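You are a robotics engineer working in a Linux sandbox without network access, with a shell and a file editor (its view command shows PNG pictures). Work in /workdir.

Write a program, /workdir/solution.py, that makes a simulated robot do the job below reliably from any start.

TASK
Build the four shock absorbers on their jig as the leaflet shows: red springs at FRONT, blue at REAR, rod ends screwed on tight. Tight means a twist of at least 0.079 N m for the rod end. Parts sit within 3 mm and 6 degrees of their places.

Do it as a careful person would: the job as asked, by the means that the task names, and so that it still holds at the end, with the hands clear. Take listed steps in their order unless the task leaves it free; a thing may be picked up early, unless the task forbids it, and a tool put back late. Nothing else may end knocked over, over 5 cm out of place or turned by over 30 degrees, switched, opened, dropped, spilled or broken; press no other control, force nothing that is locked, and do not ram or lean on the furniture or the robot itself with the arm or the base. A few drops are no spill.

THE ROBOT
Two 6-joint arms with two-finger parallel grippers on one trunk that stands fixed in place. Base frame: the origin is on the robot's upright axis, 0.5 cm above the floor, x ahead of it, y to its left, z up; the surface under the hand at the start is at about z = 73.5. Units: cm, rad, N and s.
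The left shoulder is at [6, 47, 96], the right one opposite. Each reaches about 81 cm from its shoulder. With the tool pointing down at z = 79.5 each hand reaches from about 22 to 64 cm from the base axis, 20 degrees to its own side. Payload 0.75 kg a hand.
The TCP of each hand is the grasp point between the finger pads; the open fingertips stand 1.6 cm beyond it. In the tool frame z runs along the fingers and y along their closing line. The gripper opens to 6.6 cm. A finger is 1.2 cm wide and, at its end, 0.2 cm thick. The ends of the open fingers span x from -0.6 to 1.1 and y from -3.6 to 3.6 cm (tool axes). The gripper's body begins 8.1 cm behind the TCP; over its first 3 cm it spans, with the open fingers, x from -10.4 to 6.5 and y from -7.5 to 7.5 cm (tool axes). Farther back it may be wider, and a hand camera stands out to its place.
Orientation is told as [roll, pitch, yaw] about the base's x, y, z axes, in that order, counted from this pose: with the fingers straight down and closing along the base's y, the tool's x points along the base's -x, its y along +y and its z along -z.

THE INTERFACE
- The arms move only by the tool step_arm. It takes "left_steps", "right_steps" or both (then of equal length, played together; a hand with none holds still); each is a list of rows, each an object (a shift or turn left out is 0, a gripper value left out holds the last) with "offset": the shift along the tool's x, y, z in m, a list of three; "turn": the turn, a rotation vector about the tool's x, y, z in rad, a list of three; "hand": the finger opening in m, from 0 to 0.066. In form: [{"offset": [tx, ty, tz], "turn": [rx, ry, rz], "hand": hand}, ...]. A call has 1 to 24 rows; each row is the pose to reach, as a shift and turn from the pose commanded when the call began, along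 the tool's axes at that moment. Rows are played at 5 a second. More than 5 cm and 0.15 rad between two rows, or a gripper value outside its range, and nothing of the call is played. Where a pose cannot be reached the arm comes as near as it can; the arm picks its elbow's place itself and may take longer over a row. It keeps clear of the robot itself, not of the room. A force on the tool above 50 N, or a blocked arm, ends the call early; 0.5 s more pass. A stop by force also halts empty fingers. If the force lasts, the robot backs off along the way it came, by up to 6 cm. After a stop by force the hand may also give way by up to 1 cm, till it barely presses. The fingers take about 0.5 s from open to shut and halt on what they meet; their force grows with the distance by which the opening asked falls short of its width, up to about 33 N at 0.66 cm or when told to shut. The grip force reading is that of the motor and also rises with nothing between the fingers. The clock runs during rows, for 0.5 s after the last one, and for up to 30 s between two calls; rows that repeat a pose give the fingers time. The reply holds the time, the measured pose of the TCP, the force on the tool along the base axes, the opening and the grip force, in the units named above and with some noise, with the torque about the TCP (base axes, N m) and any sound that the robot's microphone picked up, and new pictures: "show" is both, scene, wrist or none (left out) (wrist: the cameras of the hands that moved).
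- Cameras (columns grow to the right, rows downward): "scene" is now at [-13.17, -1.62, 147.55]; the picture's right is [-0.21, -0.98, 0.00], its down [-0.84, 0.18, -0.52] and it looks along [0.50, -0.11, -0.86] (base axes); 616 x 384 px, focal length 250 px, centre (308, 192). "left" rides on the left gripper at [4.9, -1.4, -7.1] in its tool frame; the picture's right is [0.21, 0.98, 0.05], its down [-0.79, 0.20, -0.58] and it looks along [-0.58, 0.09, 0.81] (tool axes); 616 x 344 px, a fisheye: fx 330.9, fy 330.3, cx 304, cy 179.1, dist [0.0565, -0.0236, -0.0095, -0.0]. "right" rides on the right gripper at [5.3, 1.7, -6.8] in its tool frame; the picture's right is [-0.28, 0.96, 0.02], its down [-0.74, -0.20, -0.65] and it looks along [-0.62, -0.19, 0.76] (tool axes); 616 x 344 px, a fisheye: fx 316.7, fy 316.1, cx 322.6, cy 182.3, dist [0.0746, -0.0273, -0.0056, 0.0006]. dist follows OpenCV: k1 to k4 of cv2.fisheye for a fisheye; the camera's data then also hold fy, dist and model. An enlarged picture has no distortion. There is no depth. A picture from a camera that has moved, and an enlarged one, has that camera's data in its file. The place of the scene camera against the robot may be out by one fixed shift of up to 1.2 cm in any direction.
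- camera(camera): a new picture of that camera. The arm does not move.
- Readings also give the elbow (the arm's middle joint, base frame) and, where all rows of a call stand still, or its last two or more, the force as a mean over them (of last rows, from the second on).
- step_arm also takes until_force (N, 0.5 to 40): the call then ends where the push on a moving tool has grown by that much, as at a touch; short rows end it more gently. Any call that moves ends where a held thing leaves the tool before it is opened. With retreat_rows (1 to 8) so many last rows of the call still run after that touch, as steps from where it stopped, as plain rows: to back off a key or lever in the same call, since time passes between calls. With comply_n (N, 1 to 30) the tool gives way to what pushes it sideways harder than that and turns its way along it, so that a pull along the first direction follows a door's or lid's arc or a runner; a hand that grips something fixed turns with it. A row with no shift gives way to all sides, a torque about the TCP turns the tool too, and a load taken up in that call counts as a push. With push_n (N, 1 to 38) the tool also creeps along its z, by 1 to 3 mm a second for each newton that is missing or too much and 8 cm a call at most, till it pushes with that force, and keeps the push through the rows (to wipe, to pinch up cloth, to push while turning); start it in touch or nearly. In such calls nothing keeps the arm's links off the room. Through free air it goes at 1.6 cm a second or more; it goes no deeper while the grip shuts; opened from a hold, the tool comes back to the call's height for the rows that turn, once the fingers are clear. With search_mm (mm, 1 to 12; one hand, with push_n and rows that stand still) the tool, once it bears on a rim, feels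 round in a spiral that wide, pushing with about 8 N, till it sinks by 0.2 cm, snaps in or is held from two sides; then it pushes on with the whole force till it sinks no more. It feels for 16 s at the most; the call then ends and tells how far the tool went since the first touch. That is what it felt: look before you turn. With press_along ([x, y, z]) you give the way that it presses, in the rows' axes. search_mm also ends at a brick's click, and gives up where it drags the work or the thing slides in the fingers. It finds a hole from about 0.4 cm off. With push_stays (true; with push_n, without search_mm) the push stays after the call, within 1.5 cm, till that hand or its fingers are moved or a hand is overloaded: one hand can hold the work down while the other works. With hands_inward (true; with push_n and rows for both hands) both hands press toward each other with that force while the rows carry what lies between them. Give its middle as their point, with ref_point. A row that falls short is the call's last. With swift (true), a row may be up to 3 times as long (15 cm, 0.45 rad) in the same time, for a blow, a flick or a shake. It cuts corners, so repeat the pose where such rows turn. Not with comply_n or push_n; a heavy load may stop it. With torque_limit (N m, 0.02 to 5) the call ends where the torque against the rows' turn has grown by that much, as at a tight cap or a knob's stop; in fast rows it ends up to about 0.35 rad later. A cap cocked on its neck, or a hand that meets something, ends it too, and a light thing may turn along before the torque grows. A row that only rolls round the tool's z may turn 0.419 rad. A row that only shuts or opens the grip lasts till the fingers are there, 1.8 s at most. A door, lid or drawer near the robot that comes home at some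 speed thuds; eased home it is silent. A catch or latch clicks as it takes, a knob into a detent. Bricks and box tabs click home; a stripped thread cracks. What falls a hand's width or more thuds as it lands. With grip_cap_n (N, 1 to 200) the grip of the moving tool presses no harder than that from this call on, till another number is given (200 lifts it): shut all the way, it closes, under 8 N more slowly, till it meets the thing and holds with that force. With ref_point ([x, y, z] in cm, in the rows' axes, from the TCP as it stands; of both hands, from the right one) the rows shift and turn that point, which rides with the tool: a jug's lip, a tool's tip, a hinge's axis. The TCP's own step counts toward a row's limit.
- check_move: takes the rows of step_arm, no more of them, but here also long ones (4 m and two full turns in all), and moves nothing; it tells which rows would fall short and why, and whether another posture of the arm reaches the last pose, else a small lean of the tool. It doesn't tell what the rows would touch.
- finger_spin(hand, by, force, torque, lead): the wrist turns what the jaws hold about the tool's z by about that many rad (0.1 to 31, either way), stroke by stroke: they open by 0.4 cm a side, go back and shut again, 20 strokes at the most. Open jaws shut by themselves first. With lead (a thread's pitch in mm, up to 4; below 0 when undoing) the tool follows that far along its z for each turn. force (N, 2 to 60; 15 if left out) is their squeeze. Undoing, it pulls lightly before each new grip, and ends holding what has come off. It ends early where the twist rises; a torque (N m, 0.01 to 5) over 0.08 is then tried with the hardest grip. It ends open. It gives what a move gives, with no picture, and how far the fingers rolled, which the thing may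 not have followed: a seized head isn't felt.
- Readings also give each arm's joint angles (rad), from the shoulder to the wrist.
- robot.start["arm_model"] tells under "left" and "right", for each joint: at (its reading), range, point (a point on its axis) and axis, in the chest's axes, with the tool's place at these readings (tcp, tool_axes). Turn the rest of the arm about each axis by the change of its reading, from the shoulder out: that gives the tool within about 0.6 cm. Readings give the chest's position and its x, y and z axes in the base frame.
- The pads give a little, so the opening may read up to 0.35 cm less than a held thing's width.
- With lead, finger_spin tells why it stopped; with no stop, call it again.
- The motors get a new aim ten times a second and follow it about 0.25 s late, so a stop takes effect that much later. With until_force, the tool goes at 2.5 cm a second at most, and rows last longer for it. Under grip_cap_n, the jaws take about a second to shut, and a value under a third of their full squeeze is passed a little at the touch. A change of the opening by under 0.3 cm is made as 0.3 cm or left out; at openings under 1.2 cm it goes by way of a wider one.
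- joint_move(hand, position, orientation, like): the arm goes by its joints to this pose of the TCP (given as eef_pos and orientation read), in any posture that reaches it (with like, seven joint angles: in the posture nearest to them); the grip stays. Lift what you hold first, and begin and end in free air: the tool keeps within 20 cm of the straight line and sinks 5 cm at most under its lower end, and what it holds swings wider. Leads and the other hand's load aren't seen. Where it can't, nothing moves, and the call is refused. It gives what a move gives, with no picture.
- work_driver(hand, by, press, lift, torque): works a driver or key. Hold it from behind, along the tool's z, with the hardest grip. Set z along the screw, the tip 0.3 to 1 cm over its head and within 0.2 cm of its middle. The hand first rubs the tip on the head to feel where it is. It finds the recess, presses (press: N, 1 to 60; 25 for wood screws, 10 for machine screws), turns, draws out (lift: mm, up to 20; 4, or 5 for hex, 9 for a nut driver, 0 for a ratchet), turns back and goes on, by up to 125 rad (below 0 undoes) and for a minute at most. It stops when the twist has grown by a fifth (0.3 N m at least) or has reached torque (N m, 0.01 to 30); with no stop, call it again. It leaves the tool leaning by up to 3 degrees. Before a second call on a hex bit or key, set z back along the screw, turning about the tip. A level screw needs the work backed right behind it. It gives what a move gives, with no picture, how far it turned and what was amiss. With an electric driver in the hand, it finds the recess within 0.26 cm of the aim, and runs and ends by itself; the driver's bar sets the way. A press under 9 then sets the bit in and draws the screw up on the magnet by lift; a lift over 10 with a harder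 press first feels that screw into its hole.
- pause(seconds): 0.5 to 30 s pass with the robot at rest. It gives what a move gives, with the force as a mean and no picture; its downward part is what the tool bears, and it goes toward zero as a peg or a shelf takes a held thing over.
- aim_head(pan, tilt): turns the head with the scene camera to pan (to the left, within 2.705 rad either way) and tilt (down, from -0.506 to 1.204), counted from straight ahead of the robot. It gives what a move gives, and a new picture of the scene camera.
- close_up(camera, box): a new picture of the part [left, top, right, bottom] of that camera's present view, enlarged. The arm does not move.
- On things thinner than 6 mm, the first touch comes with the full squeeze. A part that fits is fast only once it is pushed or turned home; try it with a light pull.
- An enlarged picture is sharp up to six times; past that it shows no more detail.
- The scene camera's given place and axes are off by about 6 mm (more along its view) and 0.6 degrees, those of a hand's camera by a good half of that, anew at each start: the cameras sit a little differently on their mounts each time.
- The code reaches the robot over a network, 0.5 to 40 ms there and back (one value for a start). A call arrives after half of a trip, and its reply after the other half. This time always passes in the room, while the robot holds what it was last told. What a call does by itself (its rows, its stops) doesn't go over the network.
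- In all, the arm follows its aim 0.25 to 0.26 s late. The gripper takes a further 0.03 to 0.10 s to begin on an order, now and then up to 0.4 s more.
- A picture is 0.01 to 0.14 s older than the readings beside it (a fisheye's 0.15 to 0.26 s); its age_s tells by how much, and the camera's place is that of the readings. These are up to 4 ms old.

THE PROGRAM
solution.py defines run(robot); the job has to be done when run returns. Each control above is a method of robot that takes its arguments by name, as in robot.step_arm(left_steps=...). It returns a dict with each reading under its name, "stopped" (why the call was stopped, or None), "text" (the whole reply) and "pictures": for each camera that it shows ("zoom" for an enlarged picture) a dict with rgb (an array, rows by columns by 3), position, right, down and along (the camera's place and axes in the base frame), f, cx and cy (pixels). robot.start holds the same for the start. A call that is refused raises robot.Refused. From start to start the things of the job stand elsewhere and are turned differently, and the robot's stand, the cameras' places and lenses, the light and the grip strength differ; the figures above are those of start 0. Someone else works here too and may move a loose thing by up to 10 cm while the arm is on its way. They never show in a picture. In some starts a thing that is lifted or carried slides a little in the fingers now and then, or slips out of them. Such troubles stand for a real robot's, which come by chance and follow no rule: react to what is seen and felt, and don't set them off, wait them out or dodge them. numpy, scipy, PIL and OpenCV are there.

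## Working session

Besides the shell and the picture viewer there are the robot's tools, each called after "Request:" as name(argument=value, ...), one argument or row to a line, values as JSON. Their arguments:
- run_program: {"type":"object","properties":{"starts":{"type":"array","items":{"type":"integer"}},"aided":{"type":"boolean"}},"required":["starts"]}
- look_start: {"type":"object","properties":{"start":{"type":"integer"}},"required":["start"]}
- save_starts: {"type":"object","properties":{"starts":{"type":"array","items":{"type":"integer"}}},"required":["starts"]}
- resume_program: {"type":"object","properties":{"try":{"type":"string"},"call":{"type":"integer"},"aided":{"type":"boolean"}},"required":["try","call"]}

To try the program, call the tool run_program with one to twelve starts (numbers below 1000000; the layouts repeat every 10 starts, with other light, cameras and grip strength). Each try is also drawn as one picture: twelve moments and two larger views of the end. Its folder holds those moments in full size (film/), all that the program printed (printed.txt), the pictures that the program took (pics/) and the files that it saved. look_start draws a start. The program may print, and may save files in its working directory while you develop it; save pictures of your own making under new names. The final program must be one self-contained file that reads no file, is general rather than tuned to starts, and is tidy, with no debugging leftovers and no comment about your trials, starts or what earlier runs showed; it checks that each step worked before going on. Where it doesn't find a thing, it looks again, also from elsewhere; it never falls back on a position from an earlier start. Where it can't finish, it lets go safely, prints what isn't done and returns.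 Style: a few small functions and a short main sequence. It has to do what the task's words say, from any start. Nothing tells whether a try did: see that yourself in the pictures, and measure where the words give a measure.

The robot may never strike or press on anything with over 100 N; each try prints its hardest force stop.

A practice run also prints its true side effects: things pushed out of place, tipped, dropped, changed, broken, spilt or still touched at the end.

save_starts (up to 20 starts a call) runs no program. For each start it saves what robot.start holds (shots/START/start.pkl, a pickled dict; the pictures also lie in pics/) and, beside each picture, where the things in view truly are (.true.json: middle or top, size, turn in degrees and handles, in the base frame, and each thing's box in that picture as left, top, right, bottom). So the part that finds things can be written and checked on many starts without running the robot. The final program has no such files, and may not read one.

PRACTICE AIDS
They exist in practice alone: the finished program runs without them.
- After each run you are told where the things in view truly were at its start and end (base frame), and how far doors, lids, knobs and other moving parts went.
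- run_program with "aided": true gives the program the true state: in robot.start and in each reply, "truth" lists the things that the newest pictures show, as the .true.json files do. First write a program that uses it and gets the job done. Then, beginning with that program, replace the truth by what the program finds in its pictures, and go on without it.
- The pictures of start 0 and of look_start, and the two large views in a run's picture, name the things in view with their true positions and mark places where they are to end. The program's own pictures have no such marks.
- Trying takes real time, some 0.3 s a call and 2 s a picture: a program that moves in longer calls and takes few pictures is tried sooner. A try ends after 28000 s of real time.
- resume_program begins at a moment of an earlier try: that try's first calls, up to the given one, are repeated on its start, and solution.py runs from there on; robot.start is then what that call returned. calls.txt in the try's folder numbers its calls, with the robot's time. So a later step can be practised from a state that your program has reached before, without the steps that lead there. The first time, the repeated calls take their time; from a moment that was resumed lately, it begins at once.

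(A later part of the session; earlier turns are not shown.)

Request:
run_program(
  starts=[0],
  aided=true,
)

```text
start 0: the program ran to its end; ended at 6 s after 14 calls; force stops 0; side effects: none; picture: runs/003_start0/film.png
truly, at the start (base frame, cm): damper middle [47.3, 25.5, 79.4], turned 67.0 degrees; preload collar middle [50.8, -29.9, 73.9], turned -118.0 degrees; red coil spring middle [66.0, 10.4, 76.3], turned -104.0 degrees; yellow spring cup middle [36.0, 5.9, 74.1], turned 35.0 degrees; damper middle [53.2, 23.4, 79.4], turned 37.0 degrees; preload collar middle [47.2, -23.9, 73.9], turned -77.0 degrees; red coil spring middle [65.3, 3.4, 76.3], turned -83.0 degrees; yellow spring cup middle [63.4, -8.1, 74.1], turned 149.0 degrees; damper middle [45.1, 19.6, 79.4], turned -139.0 degrees; preload collar middle [65.8, -20.1, 73.9], turned 155.0 degrees; blue coil spring middle [67.6, 25.9, 76.3], turned -9.0 degrees; yellow spring cup middle [27.6, -3.5, 74.1], turned 3.0 degrees; damper middle [51.0, 17.5, 79.4], turned -157.0 degrees; preload collar middle [39.6, -43.6, 73.9], turned -175.0 degrees; blue coil spring middle [60.1, -3.8, 76.3], turned -87.0 degrees; yellow spring cup middle [55.1, -9.8, 74.1], turned -50.0 degrees
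truly, at the end (base frame, cm): damper middle [47.3, 25.5, 79.4], turned 67.0 degrees; preload collar middle [50.8, -29.9, 73.9], turned -118.0 degrees; red coil spring middle [66.0, 10.4, 76.3], turned -104.0 degrees; yellow spring cup middle [36.0, 5.9, 74.1], turned 35.0 degrees; damper middle [53.2, 23.4, 79.4], turned 37.0 degrees; preload collar middle [47.2, -23.9, 73.9], turned -77.0 degrees; red coil spring middle [65.3, 3.4, 76.3], turned -83.0 degrees; yellow spring cup middle [63.4, -8.1, 74.1], turned 149.0 degrees; damper middle [45.1, 19.6, 79.4], turned -139.0 degrees; preload collar middle [65.8, -20.1, 73.9], turned 155.0 degrees; blue coil spring middle [67.6, 25.9, 76.3], turned -9.0 degrees; yellow spring cup middle [27.6, -3.5, 74.1], turned 3.0 degrees; damper middle [51.0, 17.5, 79.4], turned -157.0 degrees; preload collar middle [39.6, -43.6, 73.9], turned -175.0 degrees; blue coil spring middle [60.1, -3.8, 76.3], turned -87.0 degrees; yellow spring cup middle [55.1, -9.8, 74.1], turned -50.0 degrees
5, 74.6]}]
{'position': array([-11.39,  -0.  , 149.52]), 'right': array([-4.e-04, -1.e+00,  0.e+00]), 'down': array([-7.163e-01,  3.000e-04, -6.978e-01]), 'along': array([ 6.978e-01, -3.000e-04, -7.163e-01]), 'f': 2181.2, 'cx': -276.7, 'cy': 17.5, 'age_s': 0.119, 'rgb': (384, 616, 3)}
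8.73 times; it has an f, cx and cy of its own
[{'name': 'damper', 'centre': [47.3, 25.5, 79.4], 'size': [2.6, 2.6, 10.4], 'yaw': 67.0, 'tilt': 0, 'foot_top_z': [74.2, 84.6]}, {'name': 'preload collar', 'centre': [50.8, -29.9, 73.9], 'size': [2.8, 2.8, 0.9], 'yaw': -118.0, 'tilt': 0, 'foot_top_z': [73.5, 74.4]}, {'name': 'red coil spring', 'centre': [66.0, 10.4, 76.3], 'size': [2.6, 2.6, 5.8], 'yaw': -104.0, 'tilt': 0, 'foot_top_z': [73.5, 79.2]}, {'name': 'yellow spring cup', 'centre': [36.0, 5.9, 74.1], 'size': [2.7, 2.7, 1.2], 'yaw': 35.0, 'tilt': 0, 'foot_top_z': [73.5, 74.6]}, {'name': 'damper', 'centre': [53.2, 23.4, 79.4], 'size': [2.6, 2.6, 10.4], 'yaw': 37.0, 'tilt': 0, 'foot_top_z': [74.2, 84.6]}, {'name': 'preload collar', 'centre': [47.2, -23.9, 73.9], 'size': [2.8, 2.8, 0.9], 'yaw': -77.0, 'tilt': 0, 'foot_top_z': [73.5, 74.4]}, {'name': 'red coil spring', 'centre': [65.3, 3.4, 76.3], 'size': [2.6, 2.6, 5.8], 'yaw': -83.0, 'tilt': 0, 'foot_top_z': [73.5, 79.2]}, {'name': 'yellow spring cup', 'centre': [63.4, -8.1, 74.1], 'size': [2.7, 2.7, 1.2], 'yaw': 149.0, 'tilt': 0, 'foot_top_z': [73.5, 74.6]}, {'name': 'damper', 'centre': [45.1, 19.6, 79.4], 'size': [2.6, 2.6, 10.4], 'yaw': -139.0, 'tilt': 0, 'foot_top_z': [74.2, 84.6]}, {'name': 'preload collar', 'centre': [65.8, -20.1, 73.9], 'size': [2.8, 2.8, 0.9], 'yaw': 155.0, 'tilt': 0, 'foot_top_z': [73.5, 74.4]}, {'name': 'blue coil spring', 'centre': [67.6, 25.9, 76.3], 'size': [2.6, 2.6, 5.8], 'yaw': -9.0, 'tilt': 0, 'foot_top_z': [73.5, 79.2]}, {'name': 'yellow spring cup', 'centre': [27.6, -3.5, 74.1], 'size': [2.7, 2.7, 1.2], 'yaw': 3.0, 'tilt': 0, 'foot_top_z': [73.5, 74.6]}, {'name': 'damper', 'centre': [51.0, 17.5, 79.4], 'size': [2.6, 2.6, 10.4], 'yaw': -157.0, 'tilt': 0, 'foot_top_z': [74.2, 84.6]}, {'name':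 'preload collar', 'centre': [39.6, -43.6, 73.9], 'size': [2.8, 2.8, 0.9], 'yaw': -175.0, 'tilt': 0, 'foot_top_z': [73.5, 74.4]}, {'name': 'blue coil spring', 'centre': [60.1, -3.8, 76.3], 'size': [2.6, 2.6, 5.8], 'yaw': -87.0, 'tilt': 0, 'foot_top_z': [73.5, 79.2]}, {'name': 'yellow spring cup', 'centre': [55.1, -9.8, 74.1], 'size': [2.7, 2.7, 1.2], 'yaw': -50.0, 'tilt': 0, 'foot_top_z': [73.5, 74.6]}]
```

```bash
cd /workdir; ls -R runs/003_start0 | head -80; cut -c1-600 runs/003_start0/printed.txt | head -100; cat runs/003_start0/calls.txt
```

```text
runs/003_start0:
calls.txt
film
film.png
pics
printed.txt
solution.py

runs/003_start0/film:
00_0s.png
01_0s.png
02_0s.png
03_5s.png
04_5s.png
05_5s.png
06_5s.png
07_5s.png
08_5s.png
09_6s.png
10_6s.png
11_6s.png

runs/003_start0/pics:
000_left.json
000_left.png
000_right.json
000_right.png
000_scene.json
000_scene.png
003_scene.json
003_scene.png
004_zoom.json
004_zoom.png
005_zoom.json
005_zoom.png
006_zoom.json
006_zoom.png
007_zoom.json
007_zoom.png
008_zoom.json
008_zoom.png
009_zoom.json
009_zoom.png
010_zoom.json
010_zoom.png
011_zoom.json
011_zoom.png
012_zoom.json
012_zoom.png
013_zoom.json
013_zoom.png
014_zoom.json
014_zoom.png
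dict_keys(['stopped', 'text', 'clock', 'left_eef_pos', 'left_orientation', 'left_force', 'left_ft_torque', 'left_width', 'left_grip_force', 'left_joint angles', 'left_elbow', 'right_eef_pos', 'right_orientation', 'right_force', 'right_ft_torque', 'right_width', 'right_grip_force', 'right_joint angles', 'right_elbow', 'chest position', 'chest axes', 'head pan, tilt', 'truth', 'pictures', 'arm_model'])
['Refused', 'start']
clock: 1.4
left_eef_pos: [25.22, 55.01, 104.7]
left_orientation: [-0.005, 0.016, -0.002]
left_force: [8.3, 2.5, 5.6]
left_ft_torque: [-0.09, 0.31, 0.05]
left_width: 6.59
left_grip_force: 0.0
left_joint angles: [-0.394, -0.489, 0.0, 2.08, -0.002, 1.567, -0.396]
left_elbow: [-2.2, 43.6, 125.31]
right_eef_pos: [34.45, -7.82, 100.88]
right_orientation: [-0.009, 0.009, 0.0]
right_force: [6.0, 9.0, 4.6]
right_ft_torque: [-0.22, 0.13, -0.03]
right_width: 6.59
right_grip_force: 0.0
right_joint angles: [0.942, 0.461, 0.0, 1.089, 0.002, 1.606, 0.941]
right_elbow: [16.98, -31.9, 120.2]
chest position: [0.0, -0.02, 96.0]
chest axes: [[1.0, 0.0001, 0.0], [-0.0001, 1.0, 0.0], [0.0, 0.0, 1.0]]
head pan, tilt: [-0.213, 1.028]
clock: 4.2
left_eef_pos: [25.13, 55.06, 104.64]
left_orientation: [-0.005, 0.016, 0.0]
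left_force: [8.3, 2.7, 5.4]
left_ft_torque: [-0.07, 0.28, 0.02]
left_width: 6.59
left_grip_force: 0.2
left_joint angles: [-0.398, -0.492, 0.0, 2.084, -0.002, 1.567, -0.398]
left_elbow: [-2.22, 43.52, 125.3]
right_eef_pos: [25.23, -70.08, 104.14]
right_orientation: [0.011, 0.033, -0.497]
right_force: [8.2, -8.1, 4.7]
right_ft_torque: [0.22, 0.21, -0.04]
right_width: 6.59
right_grip_force: 0.0
right_joint angles: [-0.874, -0.168, 0.0, 1.82, -0.002, 1.525, -0.377]
right_elbow: [6.51, -47.7, 126.62]
chest position: [0.0, -0.02, 96.0]
chest axes: [[1.0, -0.0001, 0.0], [0.0001, 1.0, 0.0], [0.0, 0.0, 1.0]]
head pan, tilt: [-0.213, 1.028]
clock: 5.4
left_eef_pos: [25.13, 55.06, 104.64]
left_orientation: [-0.005, 0.016, 0.0]
left_force: [8.9, 2.7, 5.7]
left_ft_torque: [-0.06, 0.28, -0.01]
left_width: 6.59
left_grip_force: 0.1
left_joint angles: [-0.398, -0.492, 0.0, 2.084, -0.002, 1.567, -0.398]
left_elbow: [-2.22, 43.52, 125.3]
right_eef_pos: [25.15, -70.14, 104.14]
right_orientation: [0.01, 0.033, -0.501]
right_force: [8.1, -8.7, 3.3]
right_ft_torque: [0.18, 0.22, -0.01]
right_width: 6.59
right_grip_force: 0.1
right_joint angles: [-0.878, -0.168, 0.0, 1.822, -0.002, 1.525, -0.377]
right_elbow: [6.51, -47.7, 126.62]
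chest position: [0.0, -0.02, 96.0]
chest axes: [[1.0, 0.0, 0.0], [0.0, 1.0, 0.0], [0.0, 0.0, 1.0]]
head pan, tilt: [0.0, 0.799]
{'name': 'damper', 'centre': [47.3, 25.5, 79.4], 'size': [2.6, 2.6, 10.4], 'yaw': 67.0, 'tilt': 0, 'foot_top_z': [74.2, 84.6]}
{'name': 'preload collar', 'centre': [50.8, -29.9, 73.9], 'size': [2.8, 2.8, 0.9], 'yaw': -118.0, 'tilt': 0, 'foot_top_z': [73.5, 74.4]}
{'name': 'red coil spring', 'centre': [66.0, 10.4, 76.3], 'size': [2.6, 2.6, 5.8], 'yaw': -104.0, 'tilt': 0, 'foot_top_z': [73.5, 79.2]}
{'name': 'yellow spring cup', 'centre': [36.0, 5.9, 74.1], 'size': [2.7, 2.7, 1.2], 'yaw': 35.0, 'tilt': 0, 'foot_top_z': [73.5, 74.6]}
{'name': 'damper', 'centre': [53.2, 23.4, 79.4], 'size': [2.6, 2.6, 10.4], 'yaw': 37.0, 'tilt': 0, 'foot_top_z': [74.2, 84.6]}
{'name': 'preload collar', 'centre': [47.2, -23.9, 73.9], 'size': [2.8, 2.8, 0.9], 'yaw': -77.0, 'tilt': 0, 'foot_top_z': [73.5, 74.4]}
{'name': 'red coil spring', 'centre': [65.3, 3.4, 76.3], 'size': [2.6, 2.6, 5.8], 'yaw': -83.0, 'tilt': 0, 'foot_top_z': [73.5, 79.2]}
{'name': 'yellow spring cup', 'centre': [63.4, -8.1, 74.1], 'size': [2.7, 2.7, 1.2], 'yaw': 149.0, 'tilt': 0, 'foot_top_z': [73.5, 74.6]}
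{'name': 'damper', 'centre': [45.1, 19.6, 79.4], 'size': [2.6, 2.6, 10.4], 'yaw': -139.0, 'tilt': 0, 'foot_top_z': [74.2, 84.6]}
{'name': 'preload collar', 'centre': [65.8, -20.1, 73.9], 'size': [2.8, 2.8, 0.9], 'yaw': 155.0, 'tilt': 0, 'foot_top_z': [73.5, 74.4]}
{'name': 'blue coil spring', 'centre': [67.6, 25.9, 76.3], 'size': [2.6, 2.6, 5.8], 'yaw': -9.0, 'tilt': 0, 'foot_top_z': [73.5, 79.2]}
{'name': 'yellow spring cup', 'centre': [27.6, -3.5, 74.1], 'size': [2.7, 2.7, 1.2], 'yaw': 3.0, 'tilt': 0, 'foot_top_z': [73.5, 74.6]}
{'name': 'damper', 'centre': [51.0, 17.5, 79.4], 'size': [2.6, 2.6, 10.4], 'yaw': -157.0, 'tilt': 0, 'foot_top_z': [74.2, 84.6]}
{'name': 'preload collar', 'centre': [39.6, -43.6, 73.9], 'size': [2.8, 2.8, 0.9], 'yaw': -175.0, 'tilt': 0, 'foot_top_z': [73.5, 74.4]}
{'name': 'blue coil spring', 'centre': [60.1, -3.8, 76.3], 'size': [2.6, 2.6, 5.8], 'yaw': -87.0, 'tilt': 0, 'foot_top_z': [73.5, 79.2]}
{'name': 'yellow spring cup', 'centre': [55.1, -9.8, 74.1], 'size': [2.7, 2.7, 1.2], 'yaw': -50.0, 'tilt': 0, 'foot_top_z': [73.5, 74.6]}
{'position': array([-11.39,  -0.  , 149.52]), 'right': array([-5.e-04, -1.e+00,  0.e+00]), 'down': array([-7.164e-01,  3.000e-04, -6.977e-01]), 'along': array([ 6.977e-01, -3.000e-04, -7.164e-01]), 'f': 959.7, 'cx': 327.2, 'cy': 372.5, 'age_s': 0.131, 'rgb': (384, 616, 3)}
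3.84 times; it has an f, cx and cy of its own
[{'name': 'damper', 'centre': [47.3, 25.5, 79.4], 'size': [2.6, 2.6, 10.4], 'yaw': 67.0, 'tilt': 0, 'foot_top_z': [74.2, 84.6]}, {'name': 'preload collar', 'centre': [50.8, -29.9, 73.9], 'size': [2.8, 2.8, 0.9], 'yaw': -118.0, 'tilt': 0, 'foot_top_z': [73.5, 74.4]}, {'name': 'red coil spring', 'centre': [66.0, 10.4, 76.3], 'size': [2.6, 2.6, 5.8], 'yaw': -104.0, 'tilt': 0, 'foot_top_z': [73.5, 79.2]}, {'name': 'yellow spring cup', 'centre': [36.0, 5.9, 74.1], 'size': [2.7, 2.7, 1.2], 'yaw': 35.0, 'tilt': 0, 'foot_top_z': [73.5, 74.6]}, {'name': 'damper', 'centre': [53.2, 23.4, 79.4], 'size': [
{'position': array([-11.39,  -0.  , 149.52]), 'right': array([-5.e-04, -1.e+00,  0.e+00]), 'down': array([-7.163e-01,  3.000e-04, -6.978e-01]), 'along': array([ 6.978e-01, -3.000e-04, -7.163e-01]), 'f': 2199.4, 'cx': 572.0, 'cy': 698.0, 'age_s': 0.124, 'rgb': (384, 616, 3)}
8.80 times; it has an f, cx and cy of its own
[{'name': 'damper', 'centre': [47.3, 25.5, 79.4], 'size': [2.6, 2.6, 10.4], 'yaw': 67.0, 'tilt': 0, 'foot_top_z': [74.2, 84.6]}, {'name': 'preload collar', 'centre': [50.8, -29.9, 73.9], 'size': [2.8, 2.8, 0.9], 'yaw': -118.0, 'tilt': 0, 'foot_top_z': [73.5, 74.4]}, {'name': 'red coil spring', 'centre': [66.0, 10.4, 76.3], 'size': [2.6, 2.6, 5.8], 'yaw': -104.0, 'tilt': 0, 'foot_top_z': [73.5, 79.2]}, {'name': 'yellow spring cup', 'centre': [36.0, 5.9, 74.1], 'size': [2.7, 2.7, 1.2], 'yaw': 35.0, 'tilt': 0, 'foot_top_z': [73.5, 74.6]}, {'name': 'damper', 'centre': [53.2, 23.4, 79.4], 'size': [
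{'position': array([-11.39,  -0.  , 149.52]), 'right': array([-4.e-04, -1.e+00,  0.e+00]), 'down': array([-7.163e-01,  3.000e-04, -6.978e-01]), 'along': array([ 6.978e-01, -3.000e-04, -7.163e-01]), 'f': 2199.4, 'cx': 202.4, 'cy': 698.0, 'age_s': 0.107, 'rgb': (384, 616, 3)}
8.80 times; it has an f, cx and cy of its own
[{'name': 'damper', 'centre': [47.3, 25.5, 79.4], 'size': [2.6, 2.6, 10.4], 'yaw': 67.0, 'tilt': 0, 'foot_top_z': [74.2, 84.6]}, {'name': 'preload collar', 'centre': [50.8, -29.9, 73.9], 'size': [2.8, 2.8, 0.9], 'yaw': -118.0, 'tilt': 0, 'foot_top_z': [73.5, 74.4]}, {'name': 'red coil spring', 'centre': [66.0, 10.4, 76.3], 'size': [2.6, 2.6, 5.8], 'yaw': -104.0, 'tilt': 0, 'foot_top_z': [73.5, 79.2]}, {'name': 'yellow spring cup', 'centre': [36.0, 5.9, 74.1], 'size': [2.7, 2.7, 1.2], 'yaw': 35.0, 'tilt': 0, 'foot_top_z': [73.5, 74.6]}, {'name': 'damper', 'centre': [53.2, 23.4, 79.4], 'size': [
{'position': array([-11.39,  -0.  , 149.52]), 'right': array([-4.e-04, -1.e+00,  0.e+00]), 'down': array([-7.163e-01,  3.000e-04, -6.978e-01]), 'along': array([ 6.978e-01, -3.000e-04, -7.163e-01]), 'f': 2181.2, 'cx': 552.4, 'cy': 506.2, 'age_s': 0.114, 'rgb': (384, 616, 3)}
8.73 times; it has an f, cx and cy of its own
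[{'name': 'damper', 'centre': [47.3, 25.5, 79.4], 'size': [2.6, 2.6, 10.4], 'yaw': 67.0, 'tilt': 0, 'foot_top_z': [74.2, 84.6]}, {'name': 'preload collar', 'centre': [50.8, -29.9, 73.9], 'size': [2.8, 2.8, 0.9], 'yaw': -118.0, 'tilt': 0, 'foot_top_z': [73.5, 74.4]}, {'name': 'red coil spring', 'centre': [66.0, 10.4, 76.3], 'size': [2.6, 2.6, 5.8], 'yaw': -104.0, 'tilt': 0, 'foot_top_z': [73.5, 79.2]}, {'name': 'yellow spring cup', 'centre': [36.0, 5.9, 74.1], 'size': [2.7, 2.7, 1.2], 'yaw': 35.0, 'tilt': 0, 'foot_top_z': [73.5, 74.6]}, {'name': 'damper', 'centre': [53.2, 23.4, 79.4], 'size': [
{'position': array([-11.39,  -0.  , 149.52]), 'right': array([-4.e-04, -1.e+00,  0.e+00]), 'down': array([-7.163e-01,  3.000e-04, -6.978e-01]), 'along': array([ 6.978e-01, -3.000e-04, -7.163e-01]), 'f': 2181.2, 'cx': 212.0, 'cy': 506.2, 'age_s': 0.13, 'rgb': (384, 616, 3)}
8.73 times; it has an f, cx and cy of its own
[{'name': 'damper', 'centre': [47.3, 25.5, 79.4], 'size': [2.6, 2.6, 10.4], 'yaw': 67.0, 'tilt': 0, 'foot_top_z': [74.2, 84.6]}, {'name': 'preload collar', 'centre': [50.8, -29.9, 73.9], 'size': [2.8, 2.8, 0.9], 'yaw': -118.0, 'tilt': 0, 'foot_top_z': [73.5, 74.4]}, {'name': 'red coil spring', 'centre': [66.0, 10.4, 76.3], 'size': [2.6, 2.6, 5.8], 'yaw': -104.0, 'tilt': 0, 'foot_top_z': [73.5, 79.2]}, {'name': 'yellow spring cup', 'centre': [36.0, 5.9, 74.1], 'size': [2.7, 2.7, 1.2], 'yaw': 35.0, 'tilt': 0, 'foot_top_z': [73.5, 74.6]}, {'name': 'damper', 'centre': [53.2, 23.4, 79.4], 'size': [
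{'position': array([-11.39,  -0.  , 149.52]), 'right': array([-4.e-04, -1.e+00,  0.e+00]), 'down': array([-7.163e-01,  3.000e-04, -6.978e-01]), 'along': array([ 6.978e-01, -3.000e-04, -7.163e-01]), 'f': 1523.4, 'cx': 265.3, 'cy': 30.5, 'age_s': 0.123, 'rgb': (384, 616, 3)}
6.10 times; it has an f, cx and cy of its own
[{'name': 'damper', 'centre': [47.3, 25.5, 79.4], 'size': [2.6, 2.6, 10.4], 'yaw': 67.0, 'tilt': 0, 'foot_top_z': [74.2, 84.6]}, {'name': 'preload collar', 'centre': [50.8, -29.9, 73.9], 'size': [2.8, 2.8, 0.9], 'yaw': -118.0, 'tilt': 0, 'foot_top_z': [73.5, 74.4]}, {'name': 'red coil spring', 'centre': [66.0, 10.4, 76.3], 'size': [2.6, 2.6, 5.8], 'yaw': -104.0, 'tilt': 0, 'foot_top_z': [73.5, 79.2]}, {'name': 'yellow spring cup', 'centre': [36.0, 5.9, 74.1], 'size': [2.7, 2.7, 1.2], 'yaw': 35.0, 'tilt': 0, 'foot_top_z': [73.5, 74.6]}, {'name': 'damper', 'centre': [53.2, 23.4, 79.4], 'size': [
{'position': array([-11.39,  -0.  , 149.52]), 'right': array([-4.e-04, -1.e+00,  0.e+00]), 'down': array([-7.163e-01,  3.000e-04, -6.978e-01]), 'along': array([ 6.978e-01, -3.000e-04, -7.163e-01]), 'f': 2181.2, 'cx': 805.5, 'cy': 43.6, 'age_s': 0.106, 'rgb': (384, 616, 3)}
8.73 times; it has an f, cx and cy of its own
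[{'name': 'damper', 'centre': [47.3, 25.5, 79.4], 'size': [2.6, 2.6, 10.4], 'yaw': 67.0, 'tilt': 0, 'foot_top_z': [74.2, 84.6]}, {'name': 'preload collar', 'centre': [50.8, -29.9, 73.9], 'size': [2.8, 2.8, 0.9], 'yaw': -118.0, 'tilt': 0, 'foot_top_z': [73.5, 74.4]}, {'name': 'red coil spring', 'centre': [66.0, 10.4, 76.3], 'size': [2.6, 2.6, 5.8], 'yaw': -104.0, 'tilt': 0, 'foot_top_z': [73.5, 79.2]}, {'name': 'yellow spring cup', 'centre': [36.0, 5.9, 74.1], 'size': [2.7, 2.7, 1.2], 'yaw': 35.0, 'tilt': 0, 'foot_top_z': [73.5, 74.6]}, {'name': 'damper', 'centre': [53.2, 23.4, 79.4], 'size': [
{'position': array([-11.39,  -0.  , 149.52]), 'right': array([-4.e-04, -1.e+00,  0.e+00]), 'down': array([-7.163e-01,  3.000e-04, -6.978e-01]), 'along': array([ 6.978e-01, -3.000e-04, -7.163e-01]), 'f': 2181.2, 'cx': -451.3, 'cy': -279.3, 'age_s': 0.103, 'rgb': (384, 616, 3)}
1 1.4 s joint_move
2 4.2 s joint_move
3 5.4 s aim_head
4 5.5 s close_up
5 5.5 s close_up
6 5.6 s close_up
7 5.6 s close_up
8 5.7 s close_up
9 5.7 s close_up
10 5.8 s close_up
11 5.8 s close_up
12 5.9 s close_up
13 5.9 s close_up
14 6.0 s close_up
```

```bash
cd /workdir; cat > dev/tile.py <<'E'
import sys, cv2, numpy as np
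def tile(files,out,cols=2,scale=1.0):
    ims=[cv2.imread(f) if isinstance(f,str) else f for f in files]
    if scale!=1: ims=[cv2.resize(i,None,fx=scale,fy=scale,interpolation=cv2.INTER_AREA if scale<1 else cv2.INTER_CUBIC) for i in ims]
    h=max(i.shape[0] for i in ims); w=max(i.shape[1] for i in ims)
    rows=(len(ims)+cols-1)//cols
    o=np.zeros((h*rows,w*cols,3),np.uint8)
    for k,i in enumerate(ims):
        o[k//cols*h:k//cols*h+i.shape[0],k%cols*w:k%cols*w+i.shape[1]]=i
        if isinstance(files[k],str): cv2.putText(o,files[k].split('/')[-1][:-4],(k%cols*w+3,k//cols*h+12),0,0.4,(0,255,0),1)
    cv2.imwrite(out,o)
if __name__=='__main__':
    tile(sys.argv[4:],sys.argv[1],int(sys.argv[2]),float(sys.argv[3]))
E
cd runs/003_start0/pics; python3 /workdir/dev/tile.py /workdir/dev/a.png 2 1 005_zoom.png 006_zoom.png 007_zoom.png 008_zoom.png 004_zoom.png 003_scene.png;  python3 /workdir/dev/tile.py /workdir/dev/b.png 2 1 009_zoom.png 01[0-4]_zoom.png
```

```text
(no output)
```

View /workdir/dev/a.png

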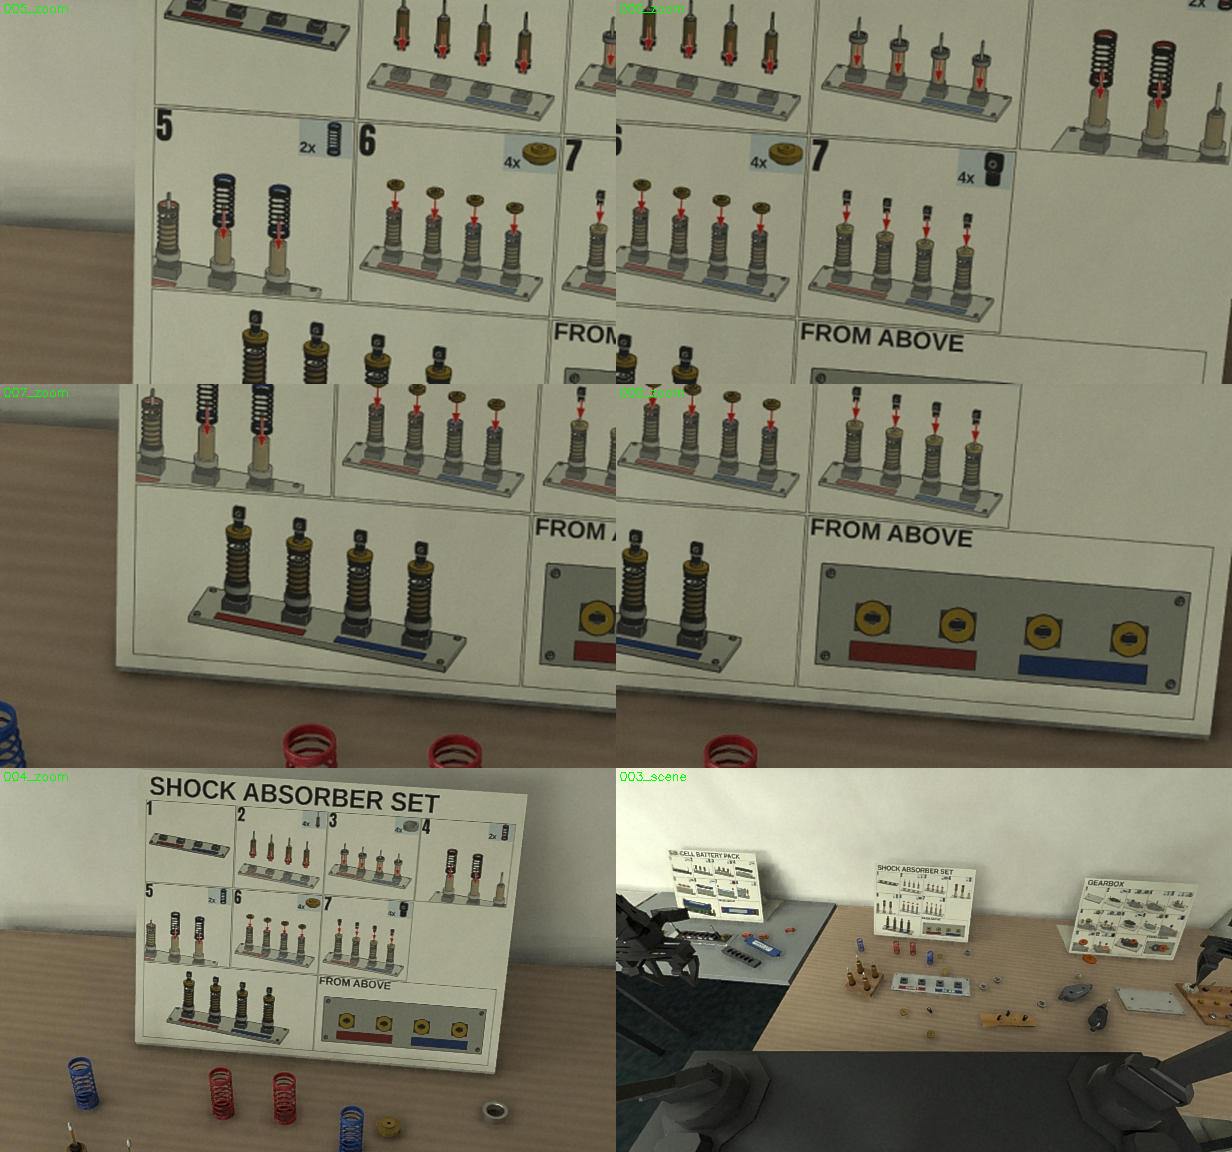

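View /workdir/dev/b.png

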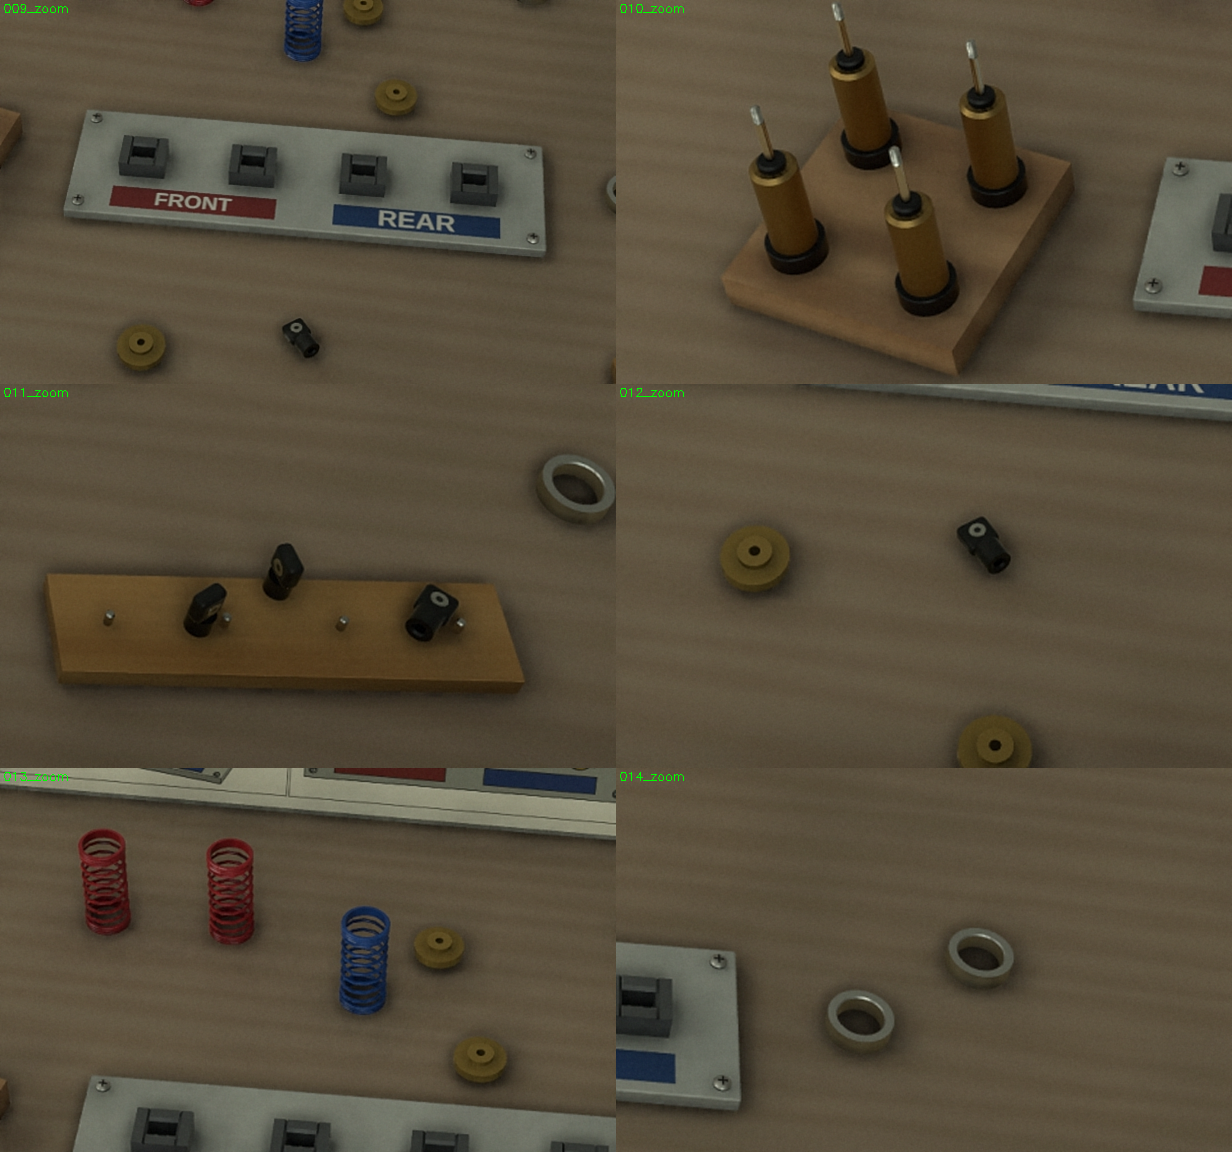

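```bash
cd /workdir; cat > solution.py <<'E'
import numpy as np, pickle
def proj(p,P):
    d=np.array(P)-p['position']; z=d@p['along']
    return p['cx']+p['f']*(d@p['right'])/z, p['cy']+p['f']*(d@p['down'])/z
def run(robot):
    r=robot.joint_move(hand='left',position=[22,62,105],orientation=[0,0,0.5])
    r=robot.joint_move(hand='right',position=[15,-72,105],orientation=[0,0,-1.0])
    r=robot.aim_head(pan=-0.1,tilt=0.85)
    p=r['pictures']['scene']; out=[(p,r['truth'])]
    pts=np.array([proj(p,[x,y,z]) for x,y,z in [(22,-45,74),(22,40,74),(78,-50,74),(75,48,82),(28,-66,74)]])
    lo=pts.min(0); hi=pts.max(0); w,h=103,64
    nx=int(np.ceil((hi[0]-lo[0]-10)/(w-10))); ny=int(np.ceil((hi[1]-lo[1]-10)/(h-10)))
    for v in np.linspace(lo[1],hi[1]-h,ny):
        for u in np.linspace(lo[0],hi[0]-w,nx):
            u=int(max(u,0));v=int(v)
            r=robot.close_up(camera='scene',box=[u,v,u+w,v+h]); out.append((r['pictures']['zoom'],r['truth']))
    pickle.dump(out,open('survey.pkl','wb'))
    print(nx,ny)
    T={}
    for p,t in out:
        for x in t: T[(x['name'],tuple(x['centre']))]=x
    for k,x in T.items():
        if x['name'] not in ('damper','preload collar','red coil spring','blue coil spring','yellow spring cup') or x['tilt']: print(x)
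E
```

```text
(no output)
```

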